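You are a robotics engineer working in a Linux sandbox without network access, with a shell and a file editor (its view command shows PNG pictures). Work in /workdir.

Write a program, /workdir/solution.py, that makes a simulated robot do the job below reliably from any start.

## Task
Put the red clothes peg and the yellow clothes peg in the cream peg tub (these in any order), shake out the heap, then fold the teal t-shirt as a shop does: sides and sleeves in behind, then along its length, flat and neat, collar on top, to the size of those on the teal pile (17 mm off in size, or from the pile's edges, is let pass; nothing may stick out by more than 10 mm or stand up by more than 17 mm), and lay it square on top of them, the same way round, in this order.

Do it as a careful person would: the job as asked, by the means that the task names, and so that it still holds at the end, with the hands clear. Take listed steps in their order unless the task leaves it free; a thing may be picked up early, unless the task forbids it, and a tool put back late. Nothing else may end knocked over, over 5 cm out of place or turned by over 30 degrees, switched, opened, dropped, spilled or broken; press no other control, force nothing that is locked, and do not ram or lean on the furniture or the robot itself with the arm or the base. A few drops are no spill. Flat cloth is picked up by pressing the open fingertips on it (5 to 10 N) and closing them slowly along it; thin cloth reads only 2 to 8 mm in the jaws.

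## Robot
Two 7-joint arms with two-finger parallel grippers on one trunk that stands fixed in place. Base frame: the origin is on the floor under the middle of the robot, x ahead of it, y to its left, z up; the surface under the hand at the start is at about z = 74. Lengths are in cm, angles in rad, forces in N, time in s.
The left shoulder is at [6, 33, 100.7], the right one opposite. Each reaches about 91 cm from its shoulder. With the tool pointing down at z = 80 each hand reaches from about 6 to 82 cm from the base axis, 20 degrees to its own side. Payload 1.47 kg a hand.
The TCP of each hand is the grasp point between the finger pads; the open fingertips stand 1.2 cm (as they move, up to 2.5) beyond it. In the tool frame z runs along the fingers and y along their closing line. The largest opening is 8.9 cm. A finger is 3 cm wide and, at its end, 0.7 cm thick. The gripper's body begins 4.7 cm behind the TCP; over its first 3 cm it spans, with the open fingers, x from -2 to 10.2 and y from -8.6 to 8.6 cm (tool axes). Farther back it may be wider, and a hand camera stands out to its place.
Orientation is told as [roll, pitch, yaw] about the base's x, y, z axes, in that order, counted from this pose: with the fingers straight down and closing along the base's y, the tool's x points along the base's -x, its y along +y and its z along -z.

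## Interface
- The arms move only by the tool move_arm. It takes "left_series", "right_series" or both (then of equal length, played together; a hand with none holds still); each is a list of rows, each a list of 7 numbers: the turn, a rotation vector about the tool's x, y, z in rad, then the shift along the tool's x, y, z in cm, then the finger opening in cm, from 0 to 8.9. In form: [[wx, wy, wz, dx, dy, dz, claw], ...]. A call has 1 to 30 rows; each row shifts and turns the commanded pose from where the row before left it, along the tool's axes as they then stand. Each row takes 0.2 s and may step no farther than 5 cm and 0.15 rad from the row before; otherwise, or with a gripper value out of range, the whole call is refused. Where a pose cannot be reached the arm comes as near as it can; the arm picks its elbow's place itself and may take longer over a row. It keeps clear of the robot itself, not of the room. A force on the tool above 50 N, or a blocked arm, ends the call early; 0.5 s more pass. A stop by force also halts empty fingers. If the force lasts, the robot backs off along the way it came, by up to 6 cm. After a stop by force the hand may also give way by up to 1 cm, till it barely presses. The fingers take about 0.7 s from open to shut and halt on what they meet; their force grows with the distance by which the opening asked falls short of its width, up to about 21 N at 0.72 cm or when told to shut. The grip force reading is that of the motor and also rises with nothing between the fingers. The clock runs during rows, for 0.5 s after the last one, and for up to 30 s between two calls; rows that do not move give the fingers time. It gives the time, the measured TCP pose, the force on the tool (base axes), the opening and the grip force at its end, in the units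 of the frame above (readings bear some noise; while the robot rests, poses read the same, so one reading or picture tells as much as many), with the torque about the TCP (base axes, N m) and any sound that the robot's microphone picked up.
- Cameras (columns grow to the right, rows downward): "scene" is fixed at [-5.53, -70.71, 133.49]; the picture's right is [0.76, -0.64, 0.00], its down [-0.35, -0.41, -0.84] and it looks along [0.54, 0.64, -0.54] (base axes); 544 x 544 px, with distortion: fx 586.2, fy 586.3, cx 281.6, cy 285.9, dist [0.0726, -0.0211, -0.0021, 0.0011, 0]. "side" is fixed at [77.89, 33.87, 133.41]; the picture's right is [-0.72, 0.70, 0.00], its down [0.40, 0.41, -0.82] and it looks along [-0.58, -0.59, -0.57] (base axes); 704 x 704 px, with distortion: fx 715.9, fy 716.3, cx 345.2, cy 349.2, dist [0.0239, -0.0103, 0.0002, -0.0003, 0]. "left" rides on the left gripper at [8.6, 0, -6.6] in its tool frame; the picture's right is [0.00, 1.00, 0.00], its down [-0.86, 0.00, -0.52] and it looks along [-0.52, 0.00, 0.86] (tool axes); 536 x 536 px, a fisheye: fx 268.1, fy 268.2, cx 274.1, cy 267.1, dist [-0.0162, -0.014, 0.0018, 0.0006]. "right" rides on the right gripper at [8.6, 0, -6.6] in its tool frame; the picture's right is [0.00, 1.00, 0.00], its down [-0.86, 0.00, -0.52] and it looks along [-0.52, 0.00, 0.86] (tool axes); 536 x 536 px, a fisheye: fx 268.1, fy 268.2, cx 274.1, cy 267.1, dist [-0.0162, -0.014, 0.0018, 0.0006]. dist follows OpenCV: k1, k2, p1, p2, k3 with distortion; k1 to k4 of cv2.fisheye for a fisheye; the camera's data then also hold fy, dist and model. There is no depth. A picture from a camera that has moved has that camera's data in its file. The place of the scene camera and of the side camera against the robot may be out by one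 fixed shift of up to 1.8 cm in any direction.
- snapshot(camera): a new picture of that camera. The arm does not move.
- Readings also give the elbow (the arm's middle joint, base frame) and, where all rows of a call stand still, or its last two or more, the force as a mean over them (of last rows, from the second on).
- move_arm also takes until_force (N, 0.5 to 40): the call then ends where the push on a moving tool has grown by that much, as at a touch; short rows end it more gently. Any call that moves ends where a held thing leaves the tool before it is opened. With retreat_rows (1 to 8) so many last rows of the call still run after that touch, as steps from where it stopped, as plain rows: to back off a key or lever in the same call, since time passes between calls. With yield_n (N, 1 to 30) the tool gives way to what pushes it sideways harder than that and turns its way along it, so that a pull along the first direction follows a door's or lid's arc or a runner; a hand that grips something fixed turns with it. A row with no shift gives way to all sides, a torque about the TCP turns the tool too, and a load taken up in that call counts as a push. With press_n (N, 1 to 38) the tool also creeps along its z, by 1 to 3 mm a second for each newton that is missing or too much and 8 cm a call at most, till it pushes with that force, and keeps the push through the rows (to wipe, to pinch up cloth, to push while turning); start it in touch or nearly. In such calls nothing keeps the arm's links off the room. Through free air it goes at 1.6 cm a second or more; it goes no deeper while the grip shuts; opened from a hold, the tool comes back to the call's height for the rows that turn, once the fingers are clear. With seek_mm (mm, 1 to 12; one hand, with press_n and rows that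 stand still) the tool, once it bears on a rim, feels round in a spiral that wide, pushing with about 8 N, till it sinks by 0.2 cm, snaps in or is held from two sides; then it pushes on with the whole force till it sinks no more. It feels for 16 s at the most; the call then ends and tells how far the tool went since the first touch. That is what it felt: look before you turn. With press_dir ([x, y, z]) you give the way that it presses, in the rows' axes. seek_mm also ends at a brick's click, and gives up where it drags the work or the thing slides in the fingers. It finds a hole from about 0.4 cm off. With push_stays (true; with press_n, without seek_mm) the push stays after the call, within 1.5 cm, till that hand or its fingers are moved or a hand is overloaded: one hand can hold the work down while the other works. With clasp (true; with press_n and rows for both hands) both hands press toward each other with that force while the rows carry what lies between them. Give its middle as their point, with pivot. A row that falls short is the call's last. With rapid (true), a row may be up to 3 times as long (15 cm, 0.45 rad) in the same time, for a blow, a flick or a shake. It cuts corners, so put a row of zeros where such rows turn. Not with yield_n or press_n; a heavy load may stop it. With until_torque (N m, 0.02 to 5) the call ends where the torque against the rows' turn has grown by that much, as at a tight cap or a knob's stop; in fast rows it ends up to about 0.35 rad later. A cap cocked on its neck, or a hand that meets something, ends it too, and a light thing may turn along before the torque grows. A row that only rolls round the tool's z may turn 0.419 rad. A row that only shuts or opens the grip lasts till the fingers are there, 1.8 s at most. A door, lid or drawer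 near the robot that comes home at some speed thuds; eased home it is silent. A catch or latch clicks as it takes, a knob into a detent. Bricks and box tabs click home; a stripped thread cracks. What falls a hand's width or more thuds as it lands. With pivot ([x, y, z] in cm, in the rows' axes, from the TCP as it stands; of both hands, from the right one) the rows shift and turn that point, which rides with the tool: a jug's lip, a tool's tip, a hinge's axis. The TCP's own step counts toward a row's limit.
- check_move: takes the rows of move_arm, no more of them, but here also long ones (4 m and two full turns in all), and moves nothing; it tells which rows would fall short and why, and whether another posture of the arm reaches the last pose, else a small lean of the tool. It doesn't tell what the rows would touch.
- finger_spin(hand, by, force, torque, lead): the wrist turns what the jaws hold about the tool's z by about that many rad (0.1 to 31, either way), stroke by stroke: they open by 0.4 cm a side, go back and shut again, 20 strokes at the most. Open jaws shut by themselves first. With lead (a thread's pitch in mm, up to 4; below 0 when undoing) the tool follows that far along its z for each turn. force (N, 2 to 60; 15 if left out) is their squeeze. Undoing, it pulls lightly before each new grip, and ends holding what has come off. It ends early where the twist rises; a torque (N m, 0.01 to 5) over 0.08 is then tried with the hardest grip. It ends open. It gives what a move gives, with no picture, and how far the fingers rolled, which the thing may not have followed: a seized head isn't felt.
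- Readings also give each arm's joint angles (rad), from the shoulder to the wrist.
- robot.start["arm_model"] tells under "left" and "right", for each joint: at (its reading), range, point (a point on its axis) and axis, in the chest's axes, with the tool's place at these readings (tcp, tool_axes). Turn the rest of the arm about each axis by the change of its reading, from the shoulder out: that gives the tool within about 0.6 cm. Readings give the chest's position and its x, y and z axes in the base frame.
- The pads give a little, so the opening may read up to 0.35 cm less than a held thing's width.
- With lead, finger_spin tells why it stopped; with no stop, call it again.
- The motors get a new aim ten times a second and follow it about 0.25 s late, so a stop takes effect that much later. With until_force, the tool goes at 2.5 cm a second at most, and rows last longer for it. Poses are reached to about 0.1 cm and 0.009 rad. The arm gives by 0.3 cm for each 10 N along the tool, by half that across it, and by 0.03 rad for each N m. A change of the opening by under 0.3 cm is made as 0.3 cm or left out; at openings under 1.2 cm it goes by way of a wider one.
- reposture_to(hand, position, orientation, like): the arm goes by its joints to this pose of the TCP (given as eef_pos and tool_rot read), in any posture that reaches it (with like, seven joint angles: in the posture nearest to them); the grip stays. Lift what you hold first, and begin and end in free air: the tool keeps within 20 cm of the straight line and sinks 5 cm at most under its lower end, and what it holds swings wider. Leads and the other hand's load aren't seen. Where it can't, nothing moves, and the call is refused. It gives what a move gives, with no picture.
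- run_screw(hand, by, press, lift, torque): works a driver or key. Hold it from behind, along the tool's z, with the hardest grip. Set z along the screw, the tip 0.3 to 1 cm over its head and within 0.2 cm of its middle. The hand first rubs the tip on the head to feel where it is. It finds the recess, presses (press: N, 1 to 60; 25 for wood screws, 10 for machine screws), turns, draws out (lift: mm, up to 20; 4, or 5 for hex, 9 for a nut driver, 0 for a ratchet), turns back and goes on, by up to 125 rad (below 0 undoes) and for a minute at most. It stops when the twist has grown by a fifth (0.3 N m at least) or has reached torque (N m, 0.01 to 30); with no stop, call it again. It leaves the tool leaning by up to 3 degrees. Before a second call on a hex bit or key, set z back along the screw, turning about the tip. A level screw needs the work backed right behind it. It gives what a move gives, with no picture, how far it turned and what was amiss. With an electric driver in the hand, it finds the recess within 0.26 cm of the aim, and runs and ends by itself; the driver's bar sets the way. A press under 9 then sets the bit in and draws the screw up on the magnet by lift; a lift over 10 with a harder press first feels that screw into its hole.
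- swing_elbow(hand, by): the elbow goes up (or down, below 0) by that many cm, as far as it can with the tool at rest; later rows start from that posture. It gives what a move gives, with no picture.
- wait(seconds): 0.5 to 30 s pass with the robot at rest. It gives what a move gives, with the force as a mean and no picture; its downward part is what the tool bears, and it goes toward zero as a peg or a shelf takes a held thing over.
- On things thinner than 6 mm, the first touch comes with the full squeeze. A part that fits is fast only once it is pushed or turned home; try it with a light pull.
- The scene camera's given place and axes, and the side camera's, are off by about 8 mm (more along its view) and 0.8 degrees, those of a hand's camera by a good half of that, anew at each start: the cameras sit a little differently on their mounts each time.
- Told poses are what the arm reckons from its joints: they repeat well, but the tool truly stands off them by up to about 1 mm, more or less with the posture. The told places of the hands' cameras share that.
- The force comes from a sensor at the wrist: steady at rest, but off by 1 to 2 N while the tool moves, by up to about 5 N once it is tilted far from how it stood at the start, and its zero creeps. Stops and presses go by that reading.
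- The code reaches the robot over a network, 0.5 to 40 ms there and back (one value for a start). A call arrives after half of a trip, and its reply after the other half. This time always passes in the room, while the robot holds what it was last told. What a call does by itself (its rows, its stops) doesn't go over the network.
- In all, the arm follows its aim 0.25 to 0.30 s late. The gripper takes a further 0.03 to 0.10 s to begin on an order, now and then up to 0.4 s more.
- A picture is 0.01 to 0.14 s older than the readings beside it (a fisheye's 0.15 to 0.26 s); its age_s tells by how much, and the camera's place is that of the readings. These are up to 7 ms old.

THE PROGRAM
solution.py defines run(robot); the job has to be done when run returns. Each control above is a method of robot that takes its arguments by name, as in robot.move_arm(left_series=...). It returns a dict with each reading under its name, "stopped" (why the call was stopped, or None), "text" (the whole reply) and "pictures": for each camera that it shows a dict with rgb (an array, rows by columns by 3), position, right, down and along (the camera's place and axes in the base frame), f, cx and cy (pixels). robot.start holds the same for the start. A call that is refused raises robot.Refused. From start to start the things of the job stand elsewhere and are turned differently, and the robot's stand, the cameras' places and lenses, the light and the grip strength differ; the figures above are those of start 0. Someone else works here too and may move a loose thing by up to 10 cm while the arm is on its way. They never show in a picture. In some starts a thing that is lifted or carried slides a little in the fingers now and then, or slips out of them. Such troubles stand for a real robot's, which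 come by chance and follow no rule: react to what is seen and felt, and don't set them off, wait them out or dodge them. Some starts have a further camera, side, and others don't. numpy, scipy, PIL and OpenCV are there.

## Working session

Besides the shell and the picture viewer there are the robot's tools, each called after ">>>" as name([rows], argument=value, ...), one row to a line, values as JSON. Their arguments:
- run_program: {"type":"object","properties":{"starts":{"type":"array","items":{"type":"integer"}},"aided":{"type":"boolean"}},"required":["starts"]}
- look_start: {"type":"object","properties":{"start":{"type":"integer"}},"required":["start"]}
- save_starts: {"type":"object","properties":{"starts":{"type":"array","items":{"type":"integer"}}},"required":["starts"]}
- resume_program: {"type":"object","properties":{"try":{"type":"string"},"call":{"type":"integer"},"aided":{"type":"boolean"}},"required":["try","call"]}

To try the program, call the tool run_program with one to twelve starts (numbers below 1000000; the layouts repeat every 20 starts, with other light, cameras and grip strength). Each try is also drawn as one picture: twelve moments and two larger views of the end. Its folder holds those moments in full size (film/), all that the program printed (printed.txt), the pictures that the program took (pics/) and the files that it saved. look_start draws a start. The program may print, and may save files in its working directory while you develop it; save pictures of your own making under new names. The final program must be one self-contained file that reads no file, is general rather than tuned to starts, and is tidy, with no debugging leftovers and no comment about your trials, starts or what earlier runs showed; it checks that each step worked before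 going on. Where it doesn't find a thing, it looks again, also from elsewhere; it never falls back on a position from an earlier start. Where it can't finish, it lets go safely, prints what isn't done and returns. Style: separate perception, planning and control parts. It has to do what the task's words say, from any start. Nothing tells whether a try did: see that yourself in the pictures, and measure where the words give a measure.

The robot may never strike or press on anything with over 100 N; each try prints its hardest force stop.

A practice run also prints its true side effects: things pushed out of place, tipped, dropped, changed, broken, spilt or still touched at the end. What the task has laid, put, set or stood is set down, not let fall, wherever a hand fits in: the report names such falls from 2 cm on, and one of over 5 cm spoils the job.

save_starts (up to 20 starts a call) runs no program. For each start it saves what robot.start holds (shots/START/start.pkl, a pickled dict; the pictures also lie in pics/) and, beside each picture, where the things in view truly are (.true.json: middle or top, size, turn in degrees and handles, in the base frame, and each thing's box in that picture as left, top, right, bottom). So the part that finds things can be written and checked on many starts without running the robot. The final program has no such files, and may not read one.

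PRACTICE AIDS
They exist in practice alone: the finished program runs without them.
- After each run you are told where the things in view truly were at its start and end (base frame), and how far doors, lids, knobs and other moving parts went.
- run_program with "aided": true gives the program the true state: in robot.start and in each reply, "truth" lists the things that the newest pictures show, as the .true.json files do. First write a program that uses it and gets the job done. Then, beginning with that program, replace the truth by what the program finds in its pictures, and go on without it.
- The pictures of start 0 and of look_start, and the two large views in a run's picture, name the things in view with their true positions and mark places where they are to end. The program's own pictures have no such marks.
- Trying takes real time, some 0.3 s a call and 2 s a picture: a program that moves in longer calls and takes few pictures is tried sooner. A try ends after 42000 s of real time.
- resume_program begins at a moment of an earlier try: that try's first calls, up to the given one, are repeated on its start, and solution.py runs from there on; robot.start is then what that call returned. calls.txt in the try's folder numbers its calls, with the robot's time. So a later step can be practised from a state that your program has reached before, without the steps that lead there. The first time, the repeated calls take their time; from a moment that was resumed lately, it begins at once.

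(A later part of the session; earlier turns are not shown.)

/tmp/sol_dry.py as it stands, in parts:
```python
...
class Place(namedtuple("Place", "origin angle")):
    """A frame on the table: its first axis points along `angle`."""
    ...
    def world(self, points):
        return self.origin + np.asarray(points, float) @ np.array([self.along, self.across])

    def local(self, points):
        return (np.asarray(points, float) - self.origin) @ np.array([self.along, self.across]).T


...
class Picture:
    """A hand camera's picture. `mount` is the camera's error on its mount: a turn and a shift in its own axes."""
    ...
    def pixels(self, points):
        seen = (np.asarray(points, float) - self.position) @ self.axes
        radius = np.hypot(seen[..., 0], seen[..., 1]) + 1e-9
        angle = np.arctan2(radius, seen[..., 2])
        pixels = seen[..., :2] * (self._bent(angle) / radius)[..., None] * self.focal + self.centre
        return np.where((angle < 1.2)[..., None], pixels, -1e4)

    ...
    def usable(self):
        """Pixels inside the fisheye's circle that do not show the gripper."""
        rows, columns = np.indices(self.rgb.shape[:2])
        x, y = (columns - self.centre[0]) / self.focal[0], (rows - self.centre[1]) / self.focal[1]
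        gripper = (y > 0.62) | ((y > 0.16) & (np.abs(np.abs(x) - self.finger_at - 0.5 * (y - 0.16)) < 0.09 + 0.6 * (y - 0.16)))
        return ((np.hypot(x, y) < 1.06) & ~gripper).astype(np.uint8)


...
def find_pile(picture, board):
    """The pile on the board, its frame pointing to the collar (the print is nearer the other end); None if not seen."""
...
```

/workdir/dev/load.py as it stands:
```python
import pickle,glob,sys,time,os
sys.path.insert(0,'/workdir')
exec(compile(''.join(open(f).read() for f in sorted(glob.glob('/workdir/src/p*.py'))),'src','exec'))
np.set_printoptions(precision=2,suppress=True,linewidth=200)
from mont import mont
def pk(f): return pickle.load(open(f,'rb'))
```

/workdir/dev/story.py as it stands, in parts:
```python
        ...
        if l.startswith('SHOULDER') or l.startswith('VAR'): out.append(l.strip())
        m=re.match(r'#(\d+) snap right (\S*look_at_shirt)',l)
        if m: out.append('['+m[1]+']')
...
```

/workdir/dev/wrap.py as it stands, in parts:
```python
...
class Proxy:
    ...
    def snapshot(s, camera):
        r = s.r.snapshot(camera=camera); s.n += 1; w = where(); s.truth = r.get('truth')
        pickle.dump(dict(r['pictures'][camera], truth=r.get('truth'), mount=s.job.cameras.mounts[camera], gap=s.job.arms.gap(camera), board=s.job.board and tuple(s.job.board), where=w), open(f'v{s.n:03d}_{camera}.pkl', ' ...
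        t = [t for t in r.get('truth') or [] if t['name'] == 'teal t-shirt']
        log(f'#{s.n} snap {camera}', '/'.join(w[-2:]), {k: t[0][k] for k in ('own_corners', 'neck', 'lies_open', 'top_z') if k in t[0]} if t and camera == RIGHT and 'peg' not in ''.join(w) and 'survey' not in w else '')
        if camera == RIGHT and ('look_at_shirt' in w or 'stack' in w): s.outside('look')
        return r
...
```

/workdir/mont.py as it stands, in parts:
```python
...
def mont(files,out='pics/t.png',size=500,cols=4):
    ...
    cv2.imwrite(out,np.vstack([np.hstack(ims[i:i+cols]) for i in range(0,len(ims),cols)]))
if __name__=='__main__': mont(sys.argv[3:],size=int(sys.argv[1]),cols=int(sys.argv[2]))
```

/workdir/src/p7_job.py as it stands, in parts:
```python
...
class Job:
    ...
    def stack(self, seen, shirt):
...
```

```bash
cd /workdir && cat > dev/tvs.py <<'E'
"""tvs.py size cols run/start:n ...  top views (n = number of the right snap; left is n-1)"""
exec(open('/workdir/dev/load.py').read())
def pic(f):
    p=pk(f); return Picture(p,p['mount'],p['gap']),p
def top(P,z,box,res):
    x0,x1,y0,y1=box
    x,y=np.meshgrid(np.arange(x1,x0,-res),np.arange(y1,y0,-res),indexing='ij')
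    px=P.pixels(np.stack([x,y,np.full_like(x,z)],-1)).astype(np.float32)
    return cv2.remap(P.rgb,px,None,cv2.INTER_CUBIC)[...,::-1].copy(), cv2.remap(P.usable(),px,None,cv2.INTER_NEAREST)>0, y
def enh(im,g=1.0):
    return np.clip(255*(im/255.*1.45*g)**0.9,0,255).astype(np.uint8)
def tv(d,n,box=(16,78,-34,28),res=.14,z=74.4,truth=True,label=None):
    R,p=pic(f'{d}/v{n:03d}_right.pkl'); im,ok,y=top(R,z,box,res)
    f=f'{d}/v{n-1:03d}_left.pkl'
    if os.path.exists(f):
        Lp,_=pic(f); a,oka,_=top(Lp,z,box,res); use=(y>(Lp.position[1]+R.position[1])/2)&oka|~ok
        g=np.median(im[ok&oka],0)/np.median(a[ok&oka],0); im[use]=np.clip(a*g,0,255)[use]
    im=enh(im,130/np.median(im[ok].max(-1)))
    for t in (p.get('truth') or []) if truth else []:
        if t['name']=='teal t-shirt' and 'own_corners' in t:
            for q,c in zip(t['own_corners']+[t['neck']],[(0,0,255),(0,0,255),(255,0,255),(255,0,255),(255,255,255)]):
                cv2.circle(im,(int((box[3]-q[1])/res),int((box[1]-q[0])/res)),4,c,1)
    cv2.putText(im,label or f"{d.split('/')[-1].replace('start','')}:{n}",(3,18),0,0.65,(0,0,0),2)
    return im
if __name__=='__main__':
    ims=[]
    for a in sys.argv[3:]:
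        r,s,ns=a.split(':')
        ims+=[tv(f'runs/{r}_start{s}',int(n)) for n in ns.split(',')]
    mont(ims,size=int(sys.argv[1]),cols=int(sys.argv[2]))
E
cat mont.py; python dev/tvs.py 330 6 015:16:65,77,89,101,113,123,133,143 015:17:91,103,113,123,133 015:8:113,123,133,143 015:13:113,123,133,143 015:15:121,141,151
```

```text
import sys,cv2,numpy as np,os
def mont(files,out='pics/t.png',size=500,cols=4):
    ims=[]
    for f in files:
        im=cv2.imread(f) if isinstance(f,str) else f
        h,w=im.shape[:2]; s=size/max(h,w)
        im=cv2.resize(im,(int(w*s),int(h*s)),interpolation=cv2.INTER_AREA)
        c=np.zeros((size,size,3),np.uint8); c[:im.shape[0],:im.shape[1]]=im
        if isinstance(f,str): cv2.putText(c,f.replace('runs/','').replace('/pics','').replace('.png',''),(3,14),0,0.5,(0,255,255),1)
        ims.append(c)
    cols=min(cols,len(ims))
    while len(ims)%cols: ims.append(np.zeros_like(ims[0]))
    cv2.imwrite(out,np.vstack([np.hstack(ims[i:i+cols]) for i in range(0,len(ims),cols)]))
if __name__=='__main__': mont(sys.argv[3:],size=int(sys.argv[1]),cols=int(sys.argv[2]))
```

View /workdir/pics/t.png

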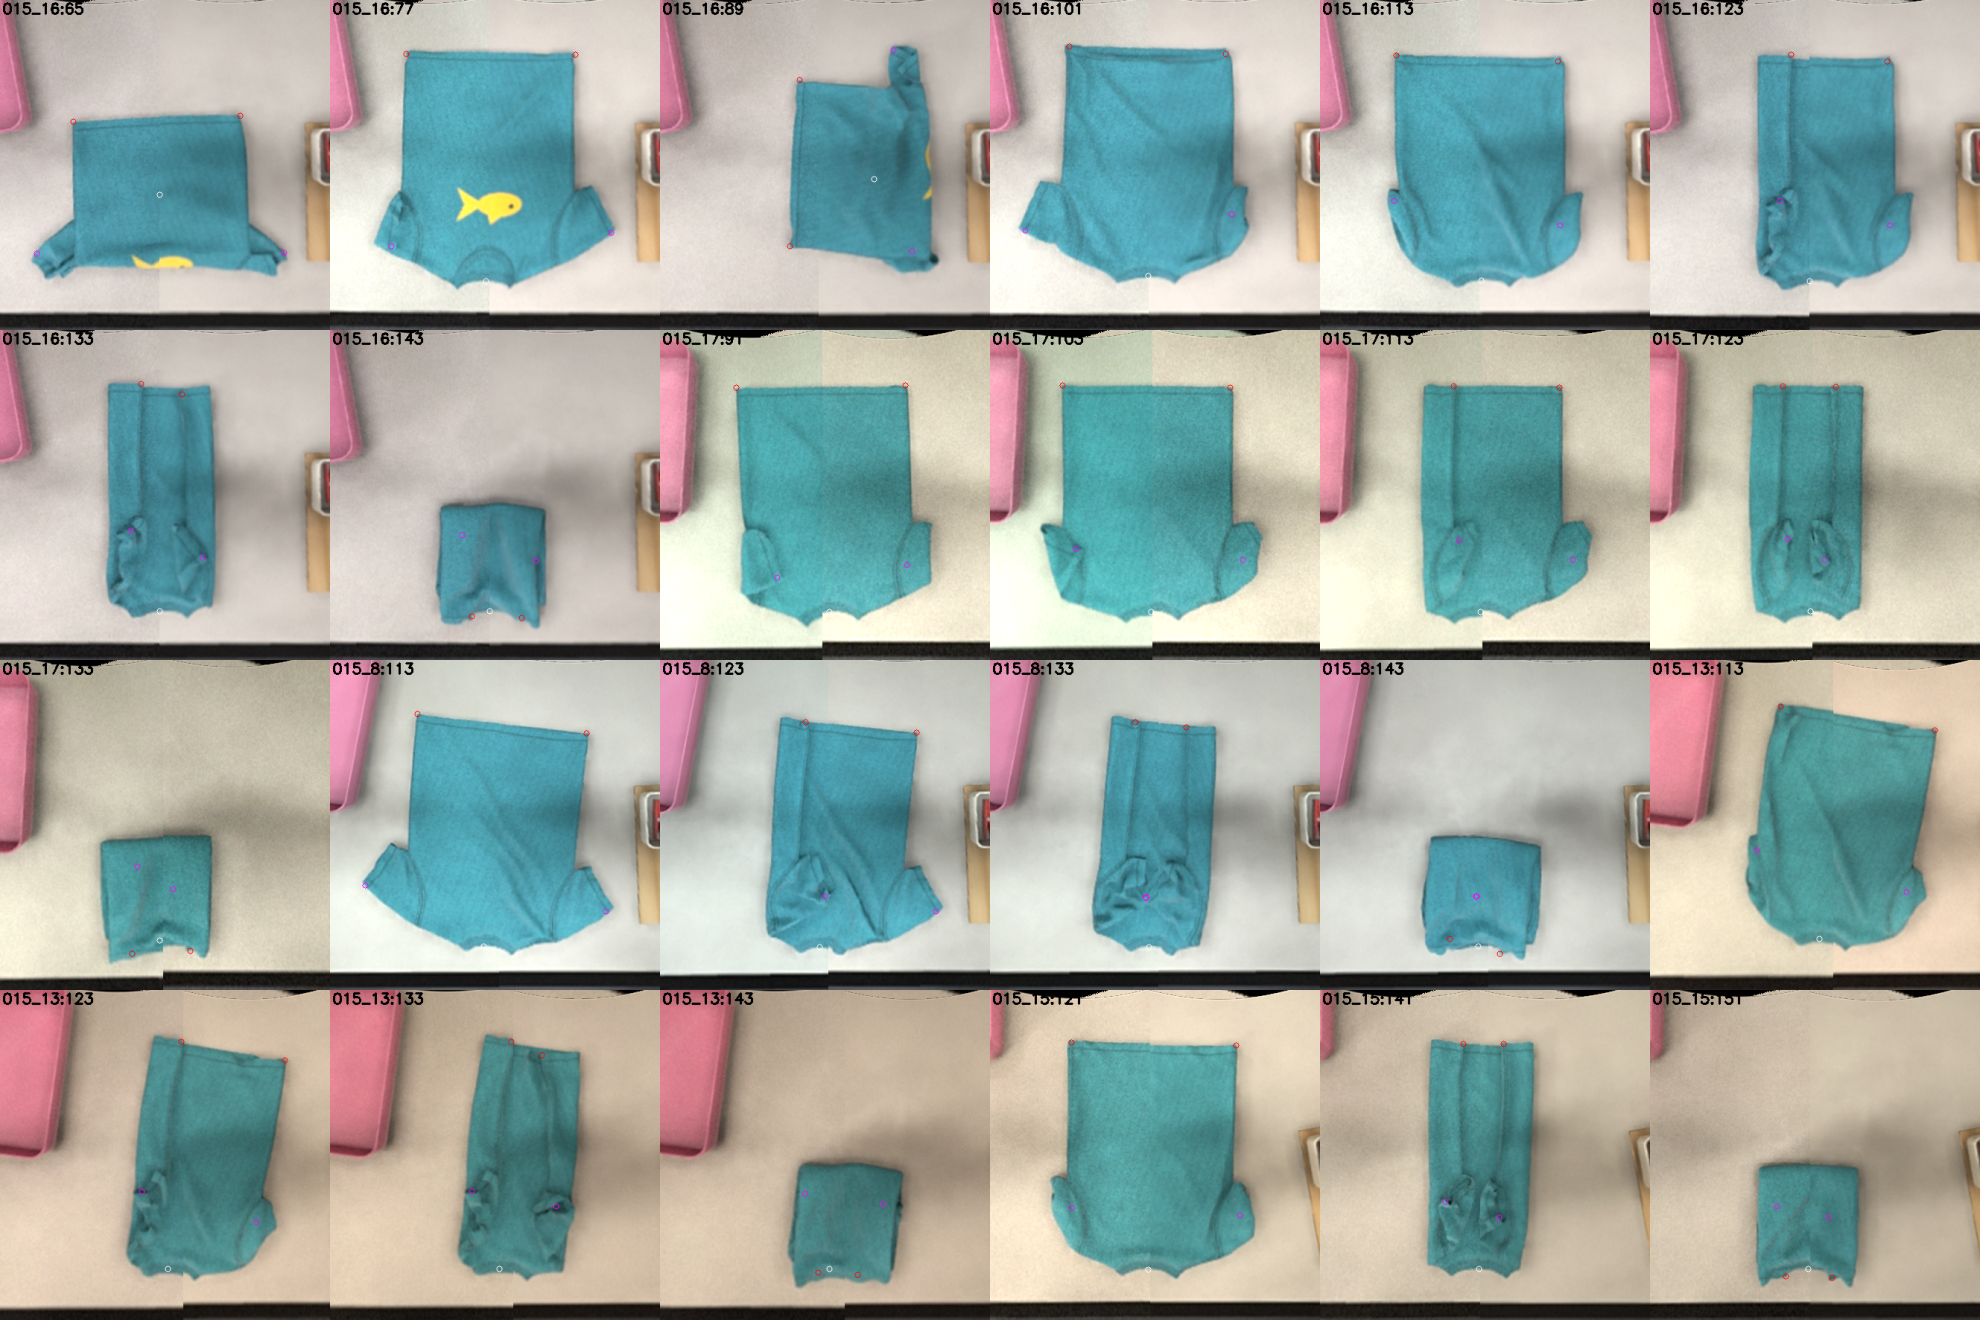

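```bash
cd /workdir && cat > dev/fin.py <<'E'
"""fin.py run starts... : pile before/after + outside view"""
exec(open('/workdir/dev/tvs.py').read().split("if __name__")[0])
run=sys.argv[1]; ims=[]
for s in sys.argv[2:]:
    d=f'runs/{run}_start{s}'
    fs=[f for f in sorted(glob.glob(d+'/v*_right.pkl')) if 'stack' in pk(f)['where'] and 'look_at_shirt' not in pk(f)['where']]
    P,p=pic(fs[-1]); T=p.get('truth') or []
    pile=[t for t in T if 'folded' in t['name'] and t['centre'][2]>77.3]
    if pile: c=np.array(pile[0]['centre'][:2]); a=np.radians(pile[0]['yaw']+90)
    else:
        Q,q=pic(fs[-2]); pl=find_pile(Q,Place(*q['board'])).place; c,a=pl
    fr=Place(c,a); res=.06
    u,v=np.meshgrid(np.arange(16,-16,-res),np.arange(16,-16,-res),indexing='ij'); w=fr.world(np.stack([u,v],-1))
    im=cv2.remap(P.rgb,P.pixels(np.dstack([w,np.full_like(u,80.0)])).astype(np.float32),None,cv2.INTER_CUBIC)[...,::-1].copy()
    im=enh(im,130/np.median(P.rgb[P.usable()>0].max(-1)))
    q=lambda x,y:(int((16-y)/res),int((16-x)/res))
    cv2.rectangle(im,q(11.45,9.45),q(-11.45,-9.45),(0,0,255),1)
    cv2.putText(im,f'{run}_{s}',(3,22),0,.8,(0,0,0),2); ims.append(im)
    for t in T:
        if t['name']=='teal t-shirt': print(s,'corners',fr.local(np.array(t['corners'])[:,:2]).round(1).tolist(),'top',t['top_z'],'mid',fr.local(t['centre'][:2]),t['centre'][2],'neck',fr.local(t['neck'][:2]),'hem',fr.local(np.array(t['own_corners'])[:2,:2]).round(1).tolist())
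mont(ims,size=520,cols=4 if len(ims)>6 else 3)
E
python dev/fin.py 015 16 17 8 13 15 1; cp pics/t.png pics/u.png; python dev/tvs.py 330 6 015:0:65 015:1:65 015:2:65 015:6:65 015:15:65 015:17:65 015:3:65 015:8:65 015:10:65 015:13:65 015:16:65 015:18:63
```

```text
16 corners [[-11.0, 9.9], [-10.8, -8.8], [9.2, -9.1], [10.6, 7.3]] top 82.8 mid [-1.78  0.46] 80.5 neck [10.1  -0.15] hem [[7.7, 4.2], [7.2, -7.4]]
17 corners [[-11.3, 10.0], [-11.0, -9.5], [8.4, -10.4], [7.8, 10.3]] top 82.5 mid [-1.89  0.17] 80.2 neck [ 9.27 -0.71] hem [[8.4, 9.3], [8.5, -9.6]]
8 corners [[-10.6, 10.5], [-10.2, -9.6], [9.1, -10.0], [8.2, 10.2]] top 82.7 mid [-1.17  0.66] 80.2 neck [10.24  0.46] hem [[7.5, 8.7], [9.1, -6.2]]
13 corners [[-10.9, -9.0], [8.5, -9.7], [8.7, 9.7], [-10.8, 10.4]] top 83.0 mid [-1.64  0.59] 80.5 neck [9.94 1.2 ] hem [[7.0, 4.1], [7.1, -6.8]]
15 corners [[-10.3, 10.4], [-11.8, -8.1], [7.5, -9.6], [9.6, 8.4]] top 82.7 mid [-1.93  0.58] 80.4 neck [ 9.3  -0.38] hem [[8.2, 7.6], [8.2, -6.2]]
1 corners [[-11.6, -8.8], [8.5, -9.9], [9.9, 7.3], [-10.5, 9.9]] top 82.5 mid [-1.8  -0.12] 80.3 neck [ 9.85 -1.41] hem [[6.6, 5.1], [8.3, -6.2]]
```

View /workdir/pics/u.png

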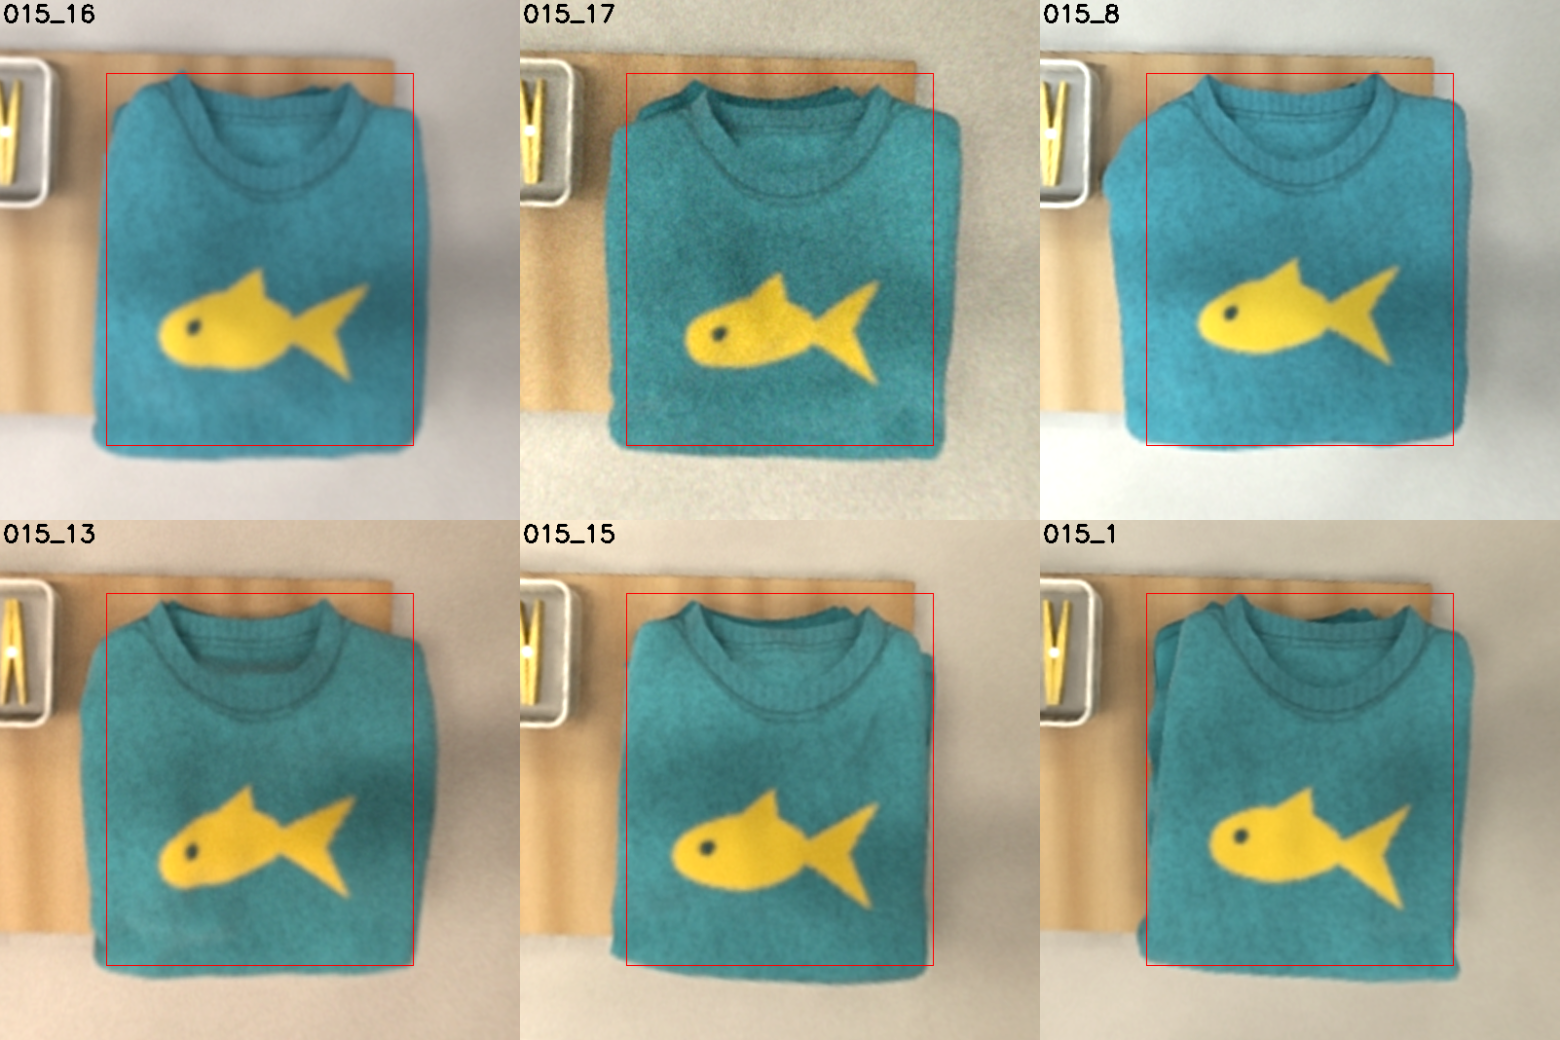

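View /workdir/pics/t.png

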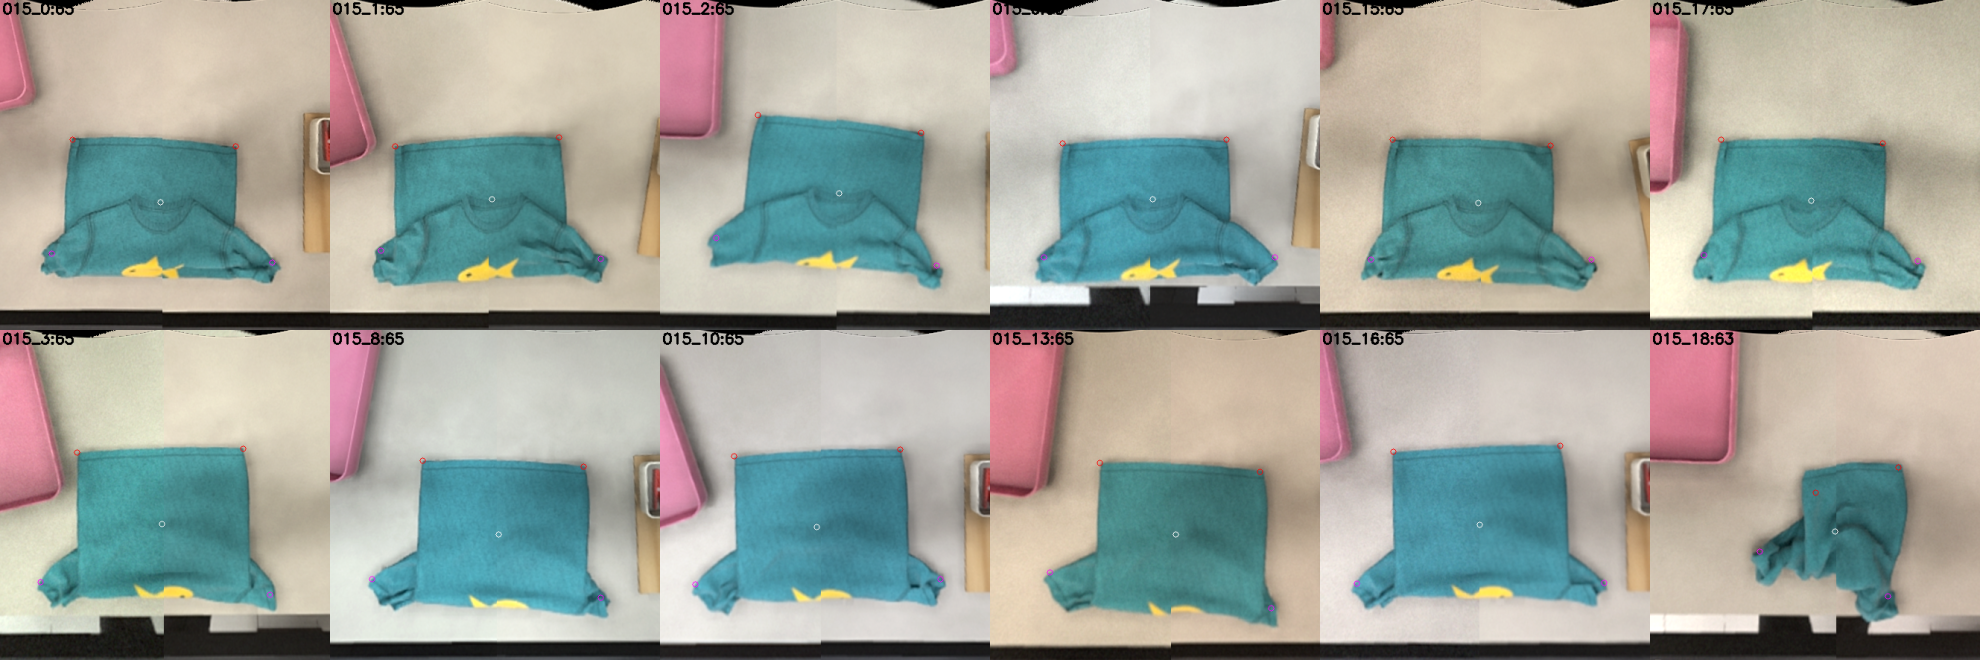

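```bash
cd /workdir && for s in 0 1 2 6 15 17 3 10 18; do echo "== $s"; grep -B2 "!! Mishap" runs/015_start$s/log.txt | grep "^#" | grep -v snap | sed -e 's/, approached as far as the arm can//; s/; the commanded pose is now.*//; s/ rt=[0-9]*//' | cut -c1-290 | head -7; done
```

```text
== 0
#93 t=130.1 n=17 turn_round/take_up L[33.0, -13.6, 115.4] F[0.4, 0.1, -0.6] g0.32 R[61.1, -14.1, 115.8] F[0.3, 0.6, -1.3] g0.35  left hand out of reach: row 16 (row 16: the arm would meet the other arm; short by 0.4 cm and 0.017 rad)
#95 t=130.9 n=13 turn_round/lay_down L[33.1, -13.7, 115.3] F[0.1, -0.1, -0.5] g0.32 R[61.1, -14.6, 115.6] F[-0.1, 0.3, -0.9] g0.35  left hand out of reach: row 1 (row 1: the arm would meet the other arm; short by 0.4 cm and 0.0 rad)
#127 t=193.6 n=23 spread_out/shake_out L[41.0, 18.4, 115.4] F[0.0, -0.2, -0.2] g0.24 R[41.1, -22.5, 115.5] F[0.4, -0.2, -1.0] g0.45 until_force=3 stopped in row 16 (left hand): the held thing left the tool
#129 t=197.8 n=18 spread_out/shake_out L[28.0, 18.0, 78.1] F[-0.1, -0.1, -0.2] g0.0 R[28.0, -22.0, 78.1] F[0.5, -0.1, -0.5] g0.45  
#185 t=305.0 n=13 shake_out/take_up L[55.7, 13.2, 90.9] F[0.4, -0.6, -0.5] g4.44 R[32.4, -16.8, 92.5] F[0.1, 0.2, -0.1] g4.41  right hand out of reach: row 8 (row 8: the arm would meet the robot's body; short by 1.8 cm and 0.122 rad)
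== 1
#92 t=127.5 n=7 turn_round/take_up L[66.6, 12.8, 76.7] F[1.8, 0.3, 4.5] g0.39 R[67.2, -15.7, 76.7] F[1.5, -0.3, 4.7] g0.36 press_n=6  
#93 t=131.2 n=17 turn_round/take_up L[33.6, -13.1, 114.9] F[0.3, 0.3, -0.4] g0.36 R[61.2, -14.2, 115.3] F[-0.4, -0.2, 0.4] g0.36  left hand out of reach: row 15 (row 15: the arm would meet the other arm; short by 0.3 cm and 0.0 rad)
#105 t=148.2 n=15 turn_round/take_up L[32.8, -13.8, 116.4] F[0.2, 0.0, -0.4] g0.39 R[61.1, -14.0, 116.4] F[-0.2, -0.5, -0.5] g0.36  
#107 t=149.0 n=13 turn_round/lay_down L[32.8, -14.0, 116.3] F[0.2, -0.1, 0.0] g0.39 R[61.1, -14.6, 116.0] F[-0.4, -0.2, -0.8] g0.36  left hand out of reach: row 1 (row 1: the arm would meet the other arm; short by 0.4 cm and 0.0 rad)
#119 t=166.6 n=15 turn_round/take_up L[32.9, -14.0, 116.5] F[0.1, 0.0, -0.5] g0.33 R[60.7, -14.0, 116.6] F[-0.4, -0.3, -0.6] g0.36  
#121 t=168.8 n=13 turn_round/lay_down L[32.8, -17.9, 112.6] F[0.2, 0.1, -0.4] g0.33 R[61.3, -18.6, 110.2] F[-0.2, -0.3, -0.4] g0.36  left hand out of reach: row 4 (row 4: the arm would meet the other arm; short by 2.5 cm and 0.0 rad)
== 2
#102 t=142.2 n=7 _fold/fold_over L[33.9, -23.3, 76.9] F[-0.6, -0.4, 5.5] g0.28 R[61.1, -21.8, 76.7] F[-0.9, -0.9, 5.9] g0.0 press_n=6  
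#173 t=271.5 n=9 shake_out/take_up L[48.2, -9.2, 94.9] F[-0.4, 0.1, 0.6] g4.93 R[33.8, -25.0, 93.1] F[-0.2, -0.1, 0.0] g4.87  left hand out of reach: row 5 (row 5: joint 1 at its end (1 is at the shoulder); short by 2.7 cm and 0.035 rad)
#195 t=311.7 n=11 shake_out/take_up L[51.8, -8.4, 94.7] F[-0.3, -0.1, 0.2] g5.12 R[32.8, -23.9, 94.2] F[-0.3, 0.1, -0.4] g5.15  left hand out of reach: row 6 (row 6: joint 1 at its end (1 is at the shoulder); short by 0.8 cm and 0.017 rad)
== 6
#93 t=129.0 n=17 turn_round/take_up L[33.4, -13.2, 115.7] F[0.1, 0.1, -0.5] g0.32 R[61.0, -14.0, 115.9] F[0.1, 0.0, 0.0] g0.28  left hand out of reach: row 16 (row 16: the arm would meet the other arm; short by 0.5 cm and 0.017 rad)
#95 t=130.0 n=13 turn_round/lay_down L[33.3, -13.4, 115.4] F[0.1, 0.2, -0.5] g0.32 R[61.0, -14.6, 115.6] F[0.2, -0.1, -0.5] g0.28  left hand out of reach: row 1 (row 1: the arm would meet the other arm; short by 0.3 cm and 0.0 rad)
#137 t=198.3 n=7 shake_out/take_up L[55.4, -15.6, 77.0] F[0.3, 0.6, -0.2] g3.16 R[26.4, -17.7, 77.0] F[0.3, -0.2, 0.3] g3.2  
#138 t=210.3 n=7 shake_out/take_up L[55.6, -15.7, 76.7] F[1.0, 0.9, 5.9] g0.0 R[26.5, -17.6, 76.7] F[-0.4, 0.2, 5.8] g0.64 press_n=6  
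#205 t=327.0 n=7 lay_by_hem/take_up L[39.4, 1.2, 84.3] F[-0.4, 0.2, -1.0] g6.08 R[54.3, -0.7, 81.4] F[1.8, 0.2, 0.0] g6.12 stopped in row 4 (right hand): the force on the tool passed its limit at 65 N (the reading left hand out of reach: row 3 (row 3: the arm would meet the other arm; shor
== 15
#69 t=96.6 n=15 turn_round/take_up L[32.8, -14.1, 116.3] F[0.1, -0.4, -0.4] g0.32 R[61.1, -14.0, 116.4] F[-0.2, -0.4, -0.2] g0.29  
#71 t=98.6 n=13 turn_round/lay_down L[32.8, -15.9, 114.9] F[0.3, -0.2, -0.8] g0.32 R[61.1, -17.7, 113.6] F[0.1, -0.1, 0.0] g0.29  left hand out of reach: row 3 (row 3: the arm would meet the other arm; short by 2.0 cm and 0.0 rad)
#93 t=130.2 n=8 lay_by_hem/take_up L[39.0, -9.9, 88.2] F[0.4, -0.4, -0.2] g3.64 R[65.3, -10.2, 86.3] F[-0.1, -0.3, -0.2] g3.64  left hand out of reach: row 5 (row 5: the arm would meet the other arm; short by 2.5 cm and 0.0 rad)
== 17
#69 t=93.1 n=15 turn_round/take_up L[32.8, -13.9, 116.5] F[0.1, 0.2, -0.3] g0.36 R[61.1, -14.0, 116.4] F[0.2, 0.2, -0.1] g0.32  
#71 t=94.3 n=13 turn_round/lay_down L[32.7, -16.8, 114.3] F[0.1, 0.0, -0.5] g0.36 R[61.1, -17.6, 113.6] F[-0.4, -0.4, 0.0] g0.32  left hand out of reach: row 3 (row 3: the arm would meet the other arm; short by 1.1 cm and 0.0 rad)
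== 3
#69 t=100.3 n=15 turn_round/take_up L[33.0, -13.8, 116.1] F[0.1, -0.3, -0.4] g0.24 R[61.0, -14.1, 116.3] F[0.1, 0.1, -0.5] g0.24  left hand out of reach: row 15 (row 15: the arm would meet the other arm; short by 0.5 cm and 0.017 rad)
#71 t=101.2 n=13 turn_round/lay_down L[33.0, -14.0, 116.0] F[0.1, -0.2, -0.2] g0.24 R[61.0, -14.6, 116.0] F[-0.1, 0.0, -0.3] g0.24  left hand out of reach: row 1 (row 1: the arm would meet the other arm; short by 0.3 cm and 0.0 rad)
#93 t=130.2 n=8 lay_by_hem/take_up L[66.5, -18.2, 77.4] F[-1.4, 1.3, 7.5] g3.48 R[38.6, -16.7, 77.0] F[0.1, -0.3, -0.2] g3.44  
#94 t=132.2 n=7 lay_by_hem/take_up L[66.3, -16.7, 76.9] F[-0.6, -1.5, 3.1] g0.0 R[38.7, -15.1, 76.7] F[-0.3, -3.0, 7.4] g0.48 press_n=6  
#101 t=141.4 n=8 lay_by_hem/take_up L[66.6, -18.0, 77.4] F[-0.7, 0.6, 6.2] g3.4 R[38.8, -15.8, 77.0] F[0.4, -0.2, -0.1] g3.44  
#102 t=143.4 n=7 lay_by_hem/take_up L[66.5, -16.6, 77.0] F[-0.9, -1.4, 3.2] g0.0 R[38.9, -14.3, 76.7] F[-0.6, -2.9, 7.9] g0.44 press_n=6  
== 10
#136 t=190.8 n=7 _fold/fold_over L[64.2, 4.0, 77.0] F[1.3, -0.2, 5.1] g0.43 R[63.8, -8.9, 76.9] F[1.5, -0.4, 4.6] g0.32 press_n=6  
#137 t=195.1 n=15 _fold/fold_over L[24.7, 5.0, 82.4] F[-0.9, 0.2, -0.6] g0.24 R[24.7, -8.1, 83.4] F[-0.2, -0.4, -0.1] g0.32  right hand out of reach: row 13 (row 13: the arm would meet the robot's body; short by 1.0 cm and 0.0 rad)
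#149 t=218.9 n=12 spread_out/shake_out L[41.0, 11.0, 115.5] F[-0.3, -0.3, -0.7] g0.43 R[41.1, -15.1, 115.4] F[0.0, 0.1, 0.0] g0.32  
#151 t=221.0 n=29 spread_out/shake_out L[41.0, 12.8, 115.4] F[-0.5, -0.3, -0.4] g0.0 R[41.0, -16.8, 115.5] F[0.1, -0.4, -0.4] g0.32 until_force=3 stopped in row 8 (right hand): the force on the tool changed by as much as was asked; the  
#185 t=285.3 n=12 spread_out/shake_out L[41.0, 10.8, 115.5] F[-0.4, -5.0, -1.0] g0.48 R[40.9, -14.8, 115.5] F[0.3, 4.4, 0.1] g0.48  
#187 t=287.1 n=29 spread_out/shake_out L[41.0, 13.3, 115.4] F[-0.5, -0.2, -0.6] g0.0 R[41.0, -17.3, 115.5] F[0.0, -0.3, 0.2] g0.48 until_force=3 stopped in row 7 (left hand): the held thing left the tool
== 18
#53 t=62.4 n=12 shake_out/take_up L[43.5, 3.9, 115.4] F[0.0, 0.2, -0.1] g0.41 R[40.2, -17.0, 115.4] F[0.0, -0.4, -0.4] g0.52  
#55 t=63.9 n=12 spread_out/shake_out L[46.7, 5.7, 126.0] F[-0.4, 0.4, -0.1] g0.41 R[42.7, -19.9, 126.5] F[-0.1, 0.0, -0.3] g0.52  left hand out of reach: row 1 (row 1: the arm is stretched; short by 0.5 cm and 0.0 rad)
#83 t=120.9 n=15 shake_out/take_up L[44.4, 7.3, 115.4] F[0.0, -0.3, -0.3] g0.35 R[39.0, -21.7, 115.5] F[-0.3, 0.5, -0.5] g0.41  
#85 t=122.7 n=12 spread_out/shake_out L[47.2, 6.5, 126.1] F[0.1, -0.3, -0.2] g0.35 R[42.1, -22.2, 126.5] F[0.0, 0.3, 0.2] g0.41  left hand out of reach: row 1 (row 1: the arm is stretched; short by 0.3 cm and 0.0 rad)
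#113 t=182.1 n=15 shake_out/take_up L[43.5, 2.6, 115.3] F[0.0, -0.2, 0.1] g0.2 R[39.9, -17.0, 115.6] F[0.4, 0.2, -0.5] g0.41  
#115 t=183.5 n=12 spread_out/shake_out L[46.7, 4.8, 125.7] F[-0.7, -3.9, 0.2] g0.23 R[42.4, -20.4, 126.5] F[0.5, 4.0, -0.6] g0.41  left hand out of reach: row 1 (row 1: the arm is stretched; short by 0.9 cm and 0.0 rad)
#127 t=204.4 n=11 shake_out/take_up L[44.3, 7.6, 115.4] F[0.1, 0.1, -0.2] g0.41 R[38.9, -21.9, 115.7] F[-0.1, -0.2, -0.3] g0.32  
```

```bash
cd /workdir && for s in 10 16 17 8 13 15 1; do echo "== $s"; grep -A2 "elbows" runs/015_start$s/log.txt | tail -3 | sed -e 's/, approached as far as the arm can//; s/; the commanded pose is now.*//; s/ rt=[0-9]*//' | cut -c1-200; done; python - <<'E'
import pickle,numpy as np
s=pickle.load(open('shots/0/start.pkl','rb'))
m=s['arm_model']
for h in m:
    print(h); 
    v=m[h]
    if isinstance(v,dict):
        for k,x in v.items(): print('  ',k,x)
    else: print(v)
E
head -c 1500 runs/015_start10/calls.txt; ls runs/015_start10/film
```

```text
== 10
   elbows [29.9, 24.0, 115.89] [25.08, -16.2, 116.2]
#136 t=190.8 n=7 _fold/fold_over L[64.2, 4.0, 77.0] F[1.3, -0.2, 5.1] g0.43 R[63.8, -8.9, 76.9] F[1.5, -0.4, 4.6] g0.32 press_n=6  
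#137 t=195.1 n=15 _fold/fold_over L[24.7, 5.0, 82.4] F[-0.9, 0.2, -0.6] g0.24 R[24.7, -8.1, 83.4] F[-0.2, -0.4, -0.1] g0.32  right hand out of reach: row 13 (row 13: the arm would meet the robot's bod
== 16
   elbows [31.71, 26.38, 114.31] [28.6, -21.7, 116.51]
#136 t=185.7 n=7 _fold/fold_over L[65.7, 4.6, 77.0] F[1.2, 0.3, 4.8] g0.4 R[65.9, -8.4, 76.9] F[1.3, 0.0, 4.6] g0.2 press_n=6  
#137 t=189.3 n=15 _fold/fold_over L[25.8, 4.0, 78.6] F[0.4, -0.6, 0.3] g0.36 R[26.0, -8.9, 78.4] F[-0.2, 0.0, -0.1] g0.2  
== 17
   elbows [31.48, 26.39, 114.52] [31.51, -28.1, 115.3]
#126 t=166.0 n=7 _fold/fold_over L[65.6, 5.0, 76.9] F[1.1, 0.3, 4.5] g0.36 R[65.8, -7.8, 77.0] F[1.4, 0.5, 4.2] g0.32 press_n=6  
#127 t=169.9 n=15 _fold/fold_over L[25.0, 5.1, 78.8] F[0.5, -0.3, -0.2] g0.32 R[25.1, -7.9, 78.6] F[1.1, -0.4, 0.4] g0.29  
== 8
   elbows [32.1, 25.92, 113.11] [28.72, -26.4, 118.81]
#136 t=186.1 n=7 _fold/fold_over L[65.0, 1.6, 76.9] F[1.7, 0.0, 4.5] g0.4 R[63.8, -11.1, 77.0] F[1.6, 0.1, 4.3] g0.32 press_n=6  
#137 t=190.4 n=15 _fold/fold_over L[25.7, 5.0, 78.5] F[-0.1, 0.4, 0.2] g0.32 R[24.4, -8.0, 78.5] F[-0.3, 0.2, -0.3] g0.32  
== 13
   elbows [30.2, 19.11, 111.0] [28.4, -26.61, 119.2]
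#136 t=190.0 n=7 _fold/fold_over L[66.5, -3.3, 76.9] F[1.7, -0.5, 4.8] g0.48 R[65.0, -16.3, 76.9] F[1.2, -0.4, 6.0] g0.24 press_n=6  
#137 t=193.7 n=15 _fold/fold_over L[26.7, 0.6, 79.3] F[-0.5, -0.2, 0.2] g0.32 R[25.2, -12.3, 79.5] F[-0.7, -0.4, -0.2] g0.2  right hand out of reach: row 14 (row 14: the arm would meet the robot's bod
== 15
   elbows [30.1, 21.58, 114.0] [29.88, -24.39, 116.21]
#144 t=199.1 n=7 _fold/fold_over L[66.6, 3.9, 76.9] F[0.1, -0.2, 5.2] g0.25 R[66.3, -8.8, 76.9] F[1.3, -0.4, 4.6] g0.29 press_n=6  
#145 t=202.7 n=15 _fold/fold_over L[25.7, 4.9, 78.3] F[0.5, -0.3, 0.0] g0.25 R[25.6, -7.9, 78.7] F[0.2, -0.5, 0.3] g0.25  
== 1
   elbows [32.31, 26.49, 113.1] [29.61, -23.3, 116.09]
#200 t=278.1 n=7 _fold/fold_over L[66.6, 4.1, 77.0] F[1.1, 0.4, 5.4] g0.33 R[66.4, -8.8, 76.9] F[0.7, -0.5, 5.9] g0.36 press_n=6  
#201 t=281.7 n=15 _fold/fold_over L[25.9, 4.5, 78.4] F[0.1, 0.1, 0.3] g0.33 R[25.8, -8.7, 78.6] F[0.0, -0.2, -0.1] g0.36  
left
   at [0.75032, 0.04433, 0.08692, 1.73503, -0.00401, 1.36153, -2.30209]
   range [[-3.05433, 3.05433], [-2.02458, 2.05949], [-3.05433, 3.05433], [-0.05236, 3.15905], [-3.05433, 3.05433], [-1.65806, 3.10669], [-3.05433, 3.05433]]
   point [[6.0, 33.0, 0.0], [6.0, 33.0, 0.0], [6.95, 32.12, 29.27], [10.46, 28.22, 29.04], [33.98, 2.15, 29.54], [33.98, 2.15, 29.54], [39.07, -3.51, 19.85]]
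   axis [[0.0, 0.0, -1.0], [0.6818, 0.7315, 0.0], [-0.0324, 0.0302, -0.999], [0.7426, 0.6697, -0.0038], [-0.6546, 0.7271, 0.2068], [0.7432, 0.6691, 0.0002], [-0.0008, 0.0007, 1.0]]
   slides [False, False, False, False, False, False, False]
   tcp [39.08, -3.52, 4.87]
   tool_axes [[-1.0, -0.0016, -0.0008], [-0.0016, 1.0, -0.0007], [0.0008, -0.0007, -1.0]]
right
   at [-1.31301, -0.46059, 0.73007, 2.14833, 0.3084, 1.35752, 2.43631]
   range [[-3.05433, 3.05433], [-2.02458, 2.05949], [-3.05433, 3.05433], [-0.05236, 3.15905], [-3.05433, 3.05433], [-1.65806, 3.10669], [-3.05433, 3.05433]]
   point [[6.0, -33.0, 0.0], [6.0, -33.0, 0.0], [2.68, -20.41, 26.25], [6.96, -22.9, 27.99], [35.18, -43.8, 27.96], [35.18, -43.8, 27.96], [40.97, -48.73, 18.26]]
   axis [[0.0, 0.0, 1.0], [0.967, 0.2549, 0.0], [-0.1133, 0.4298, 0.8958], [0.5683, 0.7676, -0.2964], [0.7446, -0.633, -0.2116], [0.6477, 0.7619, 0.0002], [0.0001, 0.0002, -1.0]]
   slides [False, False, False, False, False, False, False]
   tcp [40.97, -48.72, 3.28]
   tool_axes [[-1.0, -0.0006, -0.0001], [-0.0006, 1.0, 0.0002], [0.0001, 0.0002, -1.0]]
1 2.2 s move_arm
2 2.2 s snapshot
3 2.3 s snapshot
4 4.5 s move_arm
5 4.5 s snapshot
6 4.5 s snapshot
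7 5.7 s move_arm
8 5.7 s snapshot
9 5.8 s snapshot
10 8.3 s move_arm
11 8.4 s snapshot
12 8.4 s snapshot
13 11.9 s move_arm
14 12.0 s snapshot
15 13.4 s move_arm
16 13.4 s snapshot
17 16.0 s move_arm
18 16.0 s snapshot
19 17.3 s move_arm
20 19.3 s move_arm
21 20.4 s move_arm
22 21.6 s move_arm
23 21.6 s snapshot
24 24.4 s move_arm
25 25.6 s move_arm
26 27.4 s move_arm
27 28.4 s move_arm
28 29.5 s move_arm
29 30.9 s move_arm
30 30.9 s snapshot
31 33.1 s move_arm
32 33.1 s snapshot
33 35.5 s move_arm
34 35.6 s snapshot
35 36.9 s move_arm
36 38.8 s move_arm
37 40.0 s move_arm
38 41.1 s move_arm
39 41.2 s snapshot
40 43.6 s move_arm
41 44.7 s move_arm
42 46.7 s move_arm
43 47.6 s move_arm
44 48.8 s move_arm
45 50.9 s move_arm
46 51.0 s snapshot
47 54.6 s move_arm
48 54.6 s snapshot
49 54.6 s snapshot
50 54.7 s snapshot
51 57.1 s move_arm
52 64.4 s move_arm
53 67.2 s move_arm
54 67.2 s snapshot
55 72.5 s move_arm
56 72.6 s snapshot
57 78.6 s move_arm
58 78.7 s snapshot
59 82.9 s move_arm
60 82.9 s snapshot
61 84.9 s move_arm
62 84.9 s snapshot
63 87.3 s move_arm
64 87.3 s snapshot
65 87.4 s snapshot
66 87.4 s snapshot
67 90.1 s move_arm
68 92.1 s move_arm
69 95.8 s move_arm
70 95.9 s snapshot
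71 100.0 s move_arm
72 100.1 s snapshot
73 102.3 s move_arm
74 102.3 s snapshot
75 104.7 s move_arm
76 104.7 s snapshot
77 104.8 s snapshot
78 104.8 s snapshot
79 107.6 s move_arm
80 110.1 s 00_0s.png
01_17s.png
02_41s.png
03_64s.png
04_85s.png
05_110s.png
06_130s.png
07_167s.png
08_200s.png
09_235s.png
10_296s.png
11_342s.png
```

```bash
cd /workdir && python dev/tvs.py 330 6 015:2:77,89,99,107,123,139 015:10:113,123,133,143,163,179 015:0:77,89,103,119,135,151 015:18:79,93,109,153,165,177
```

```text
(no output)
```

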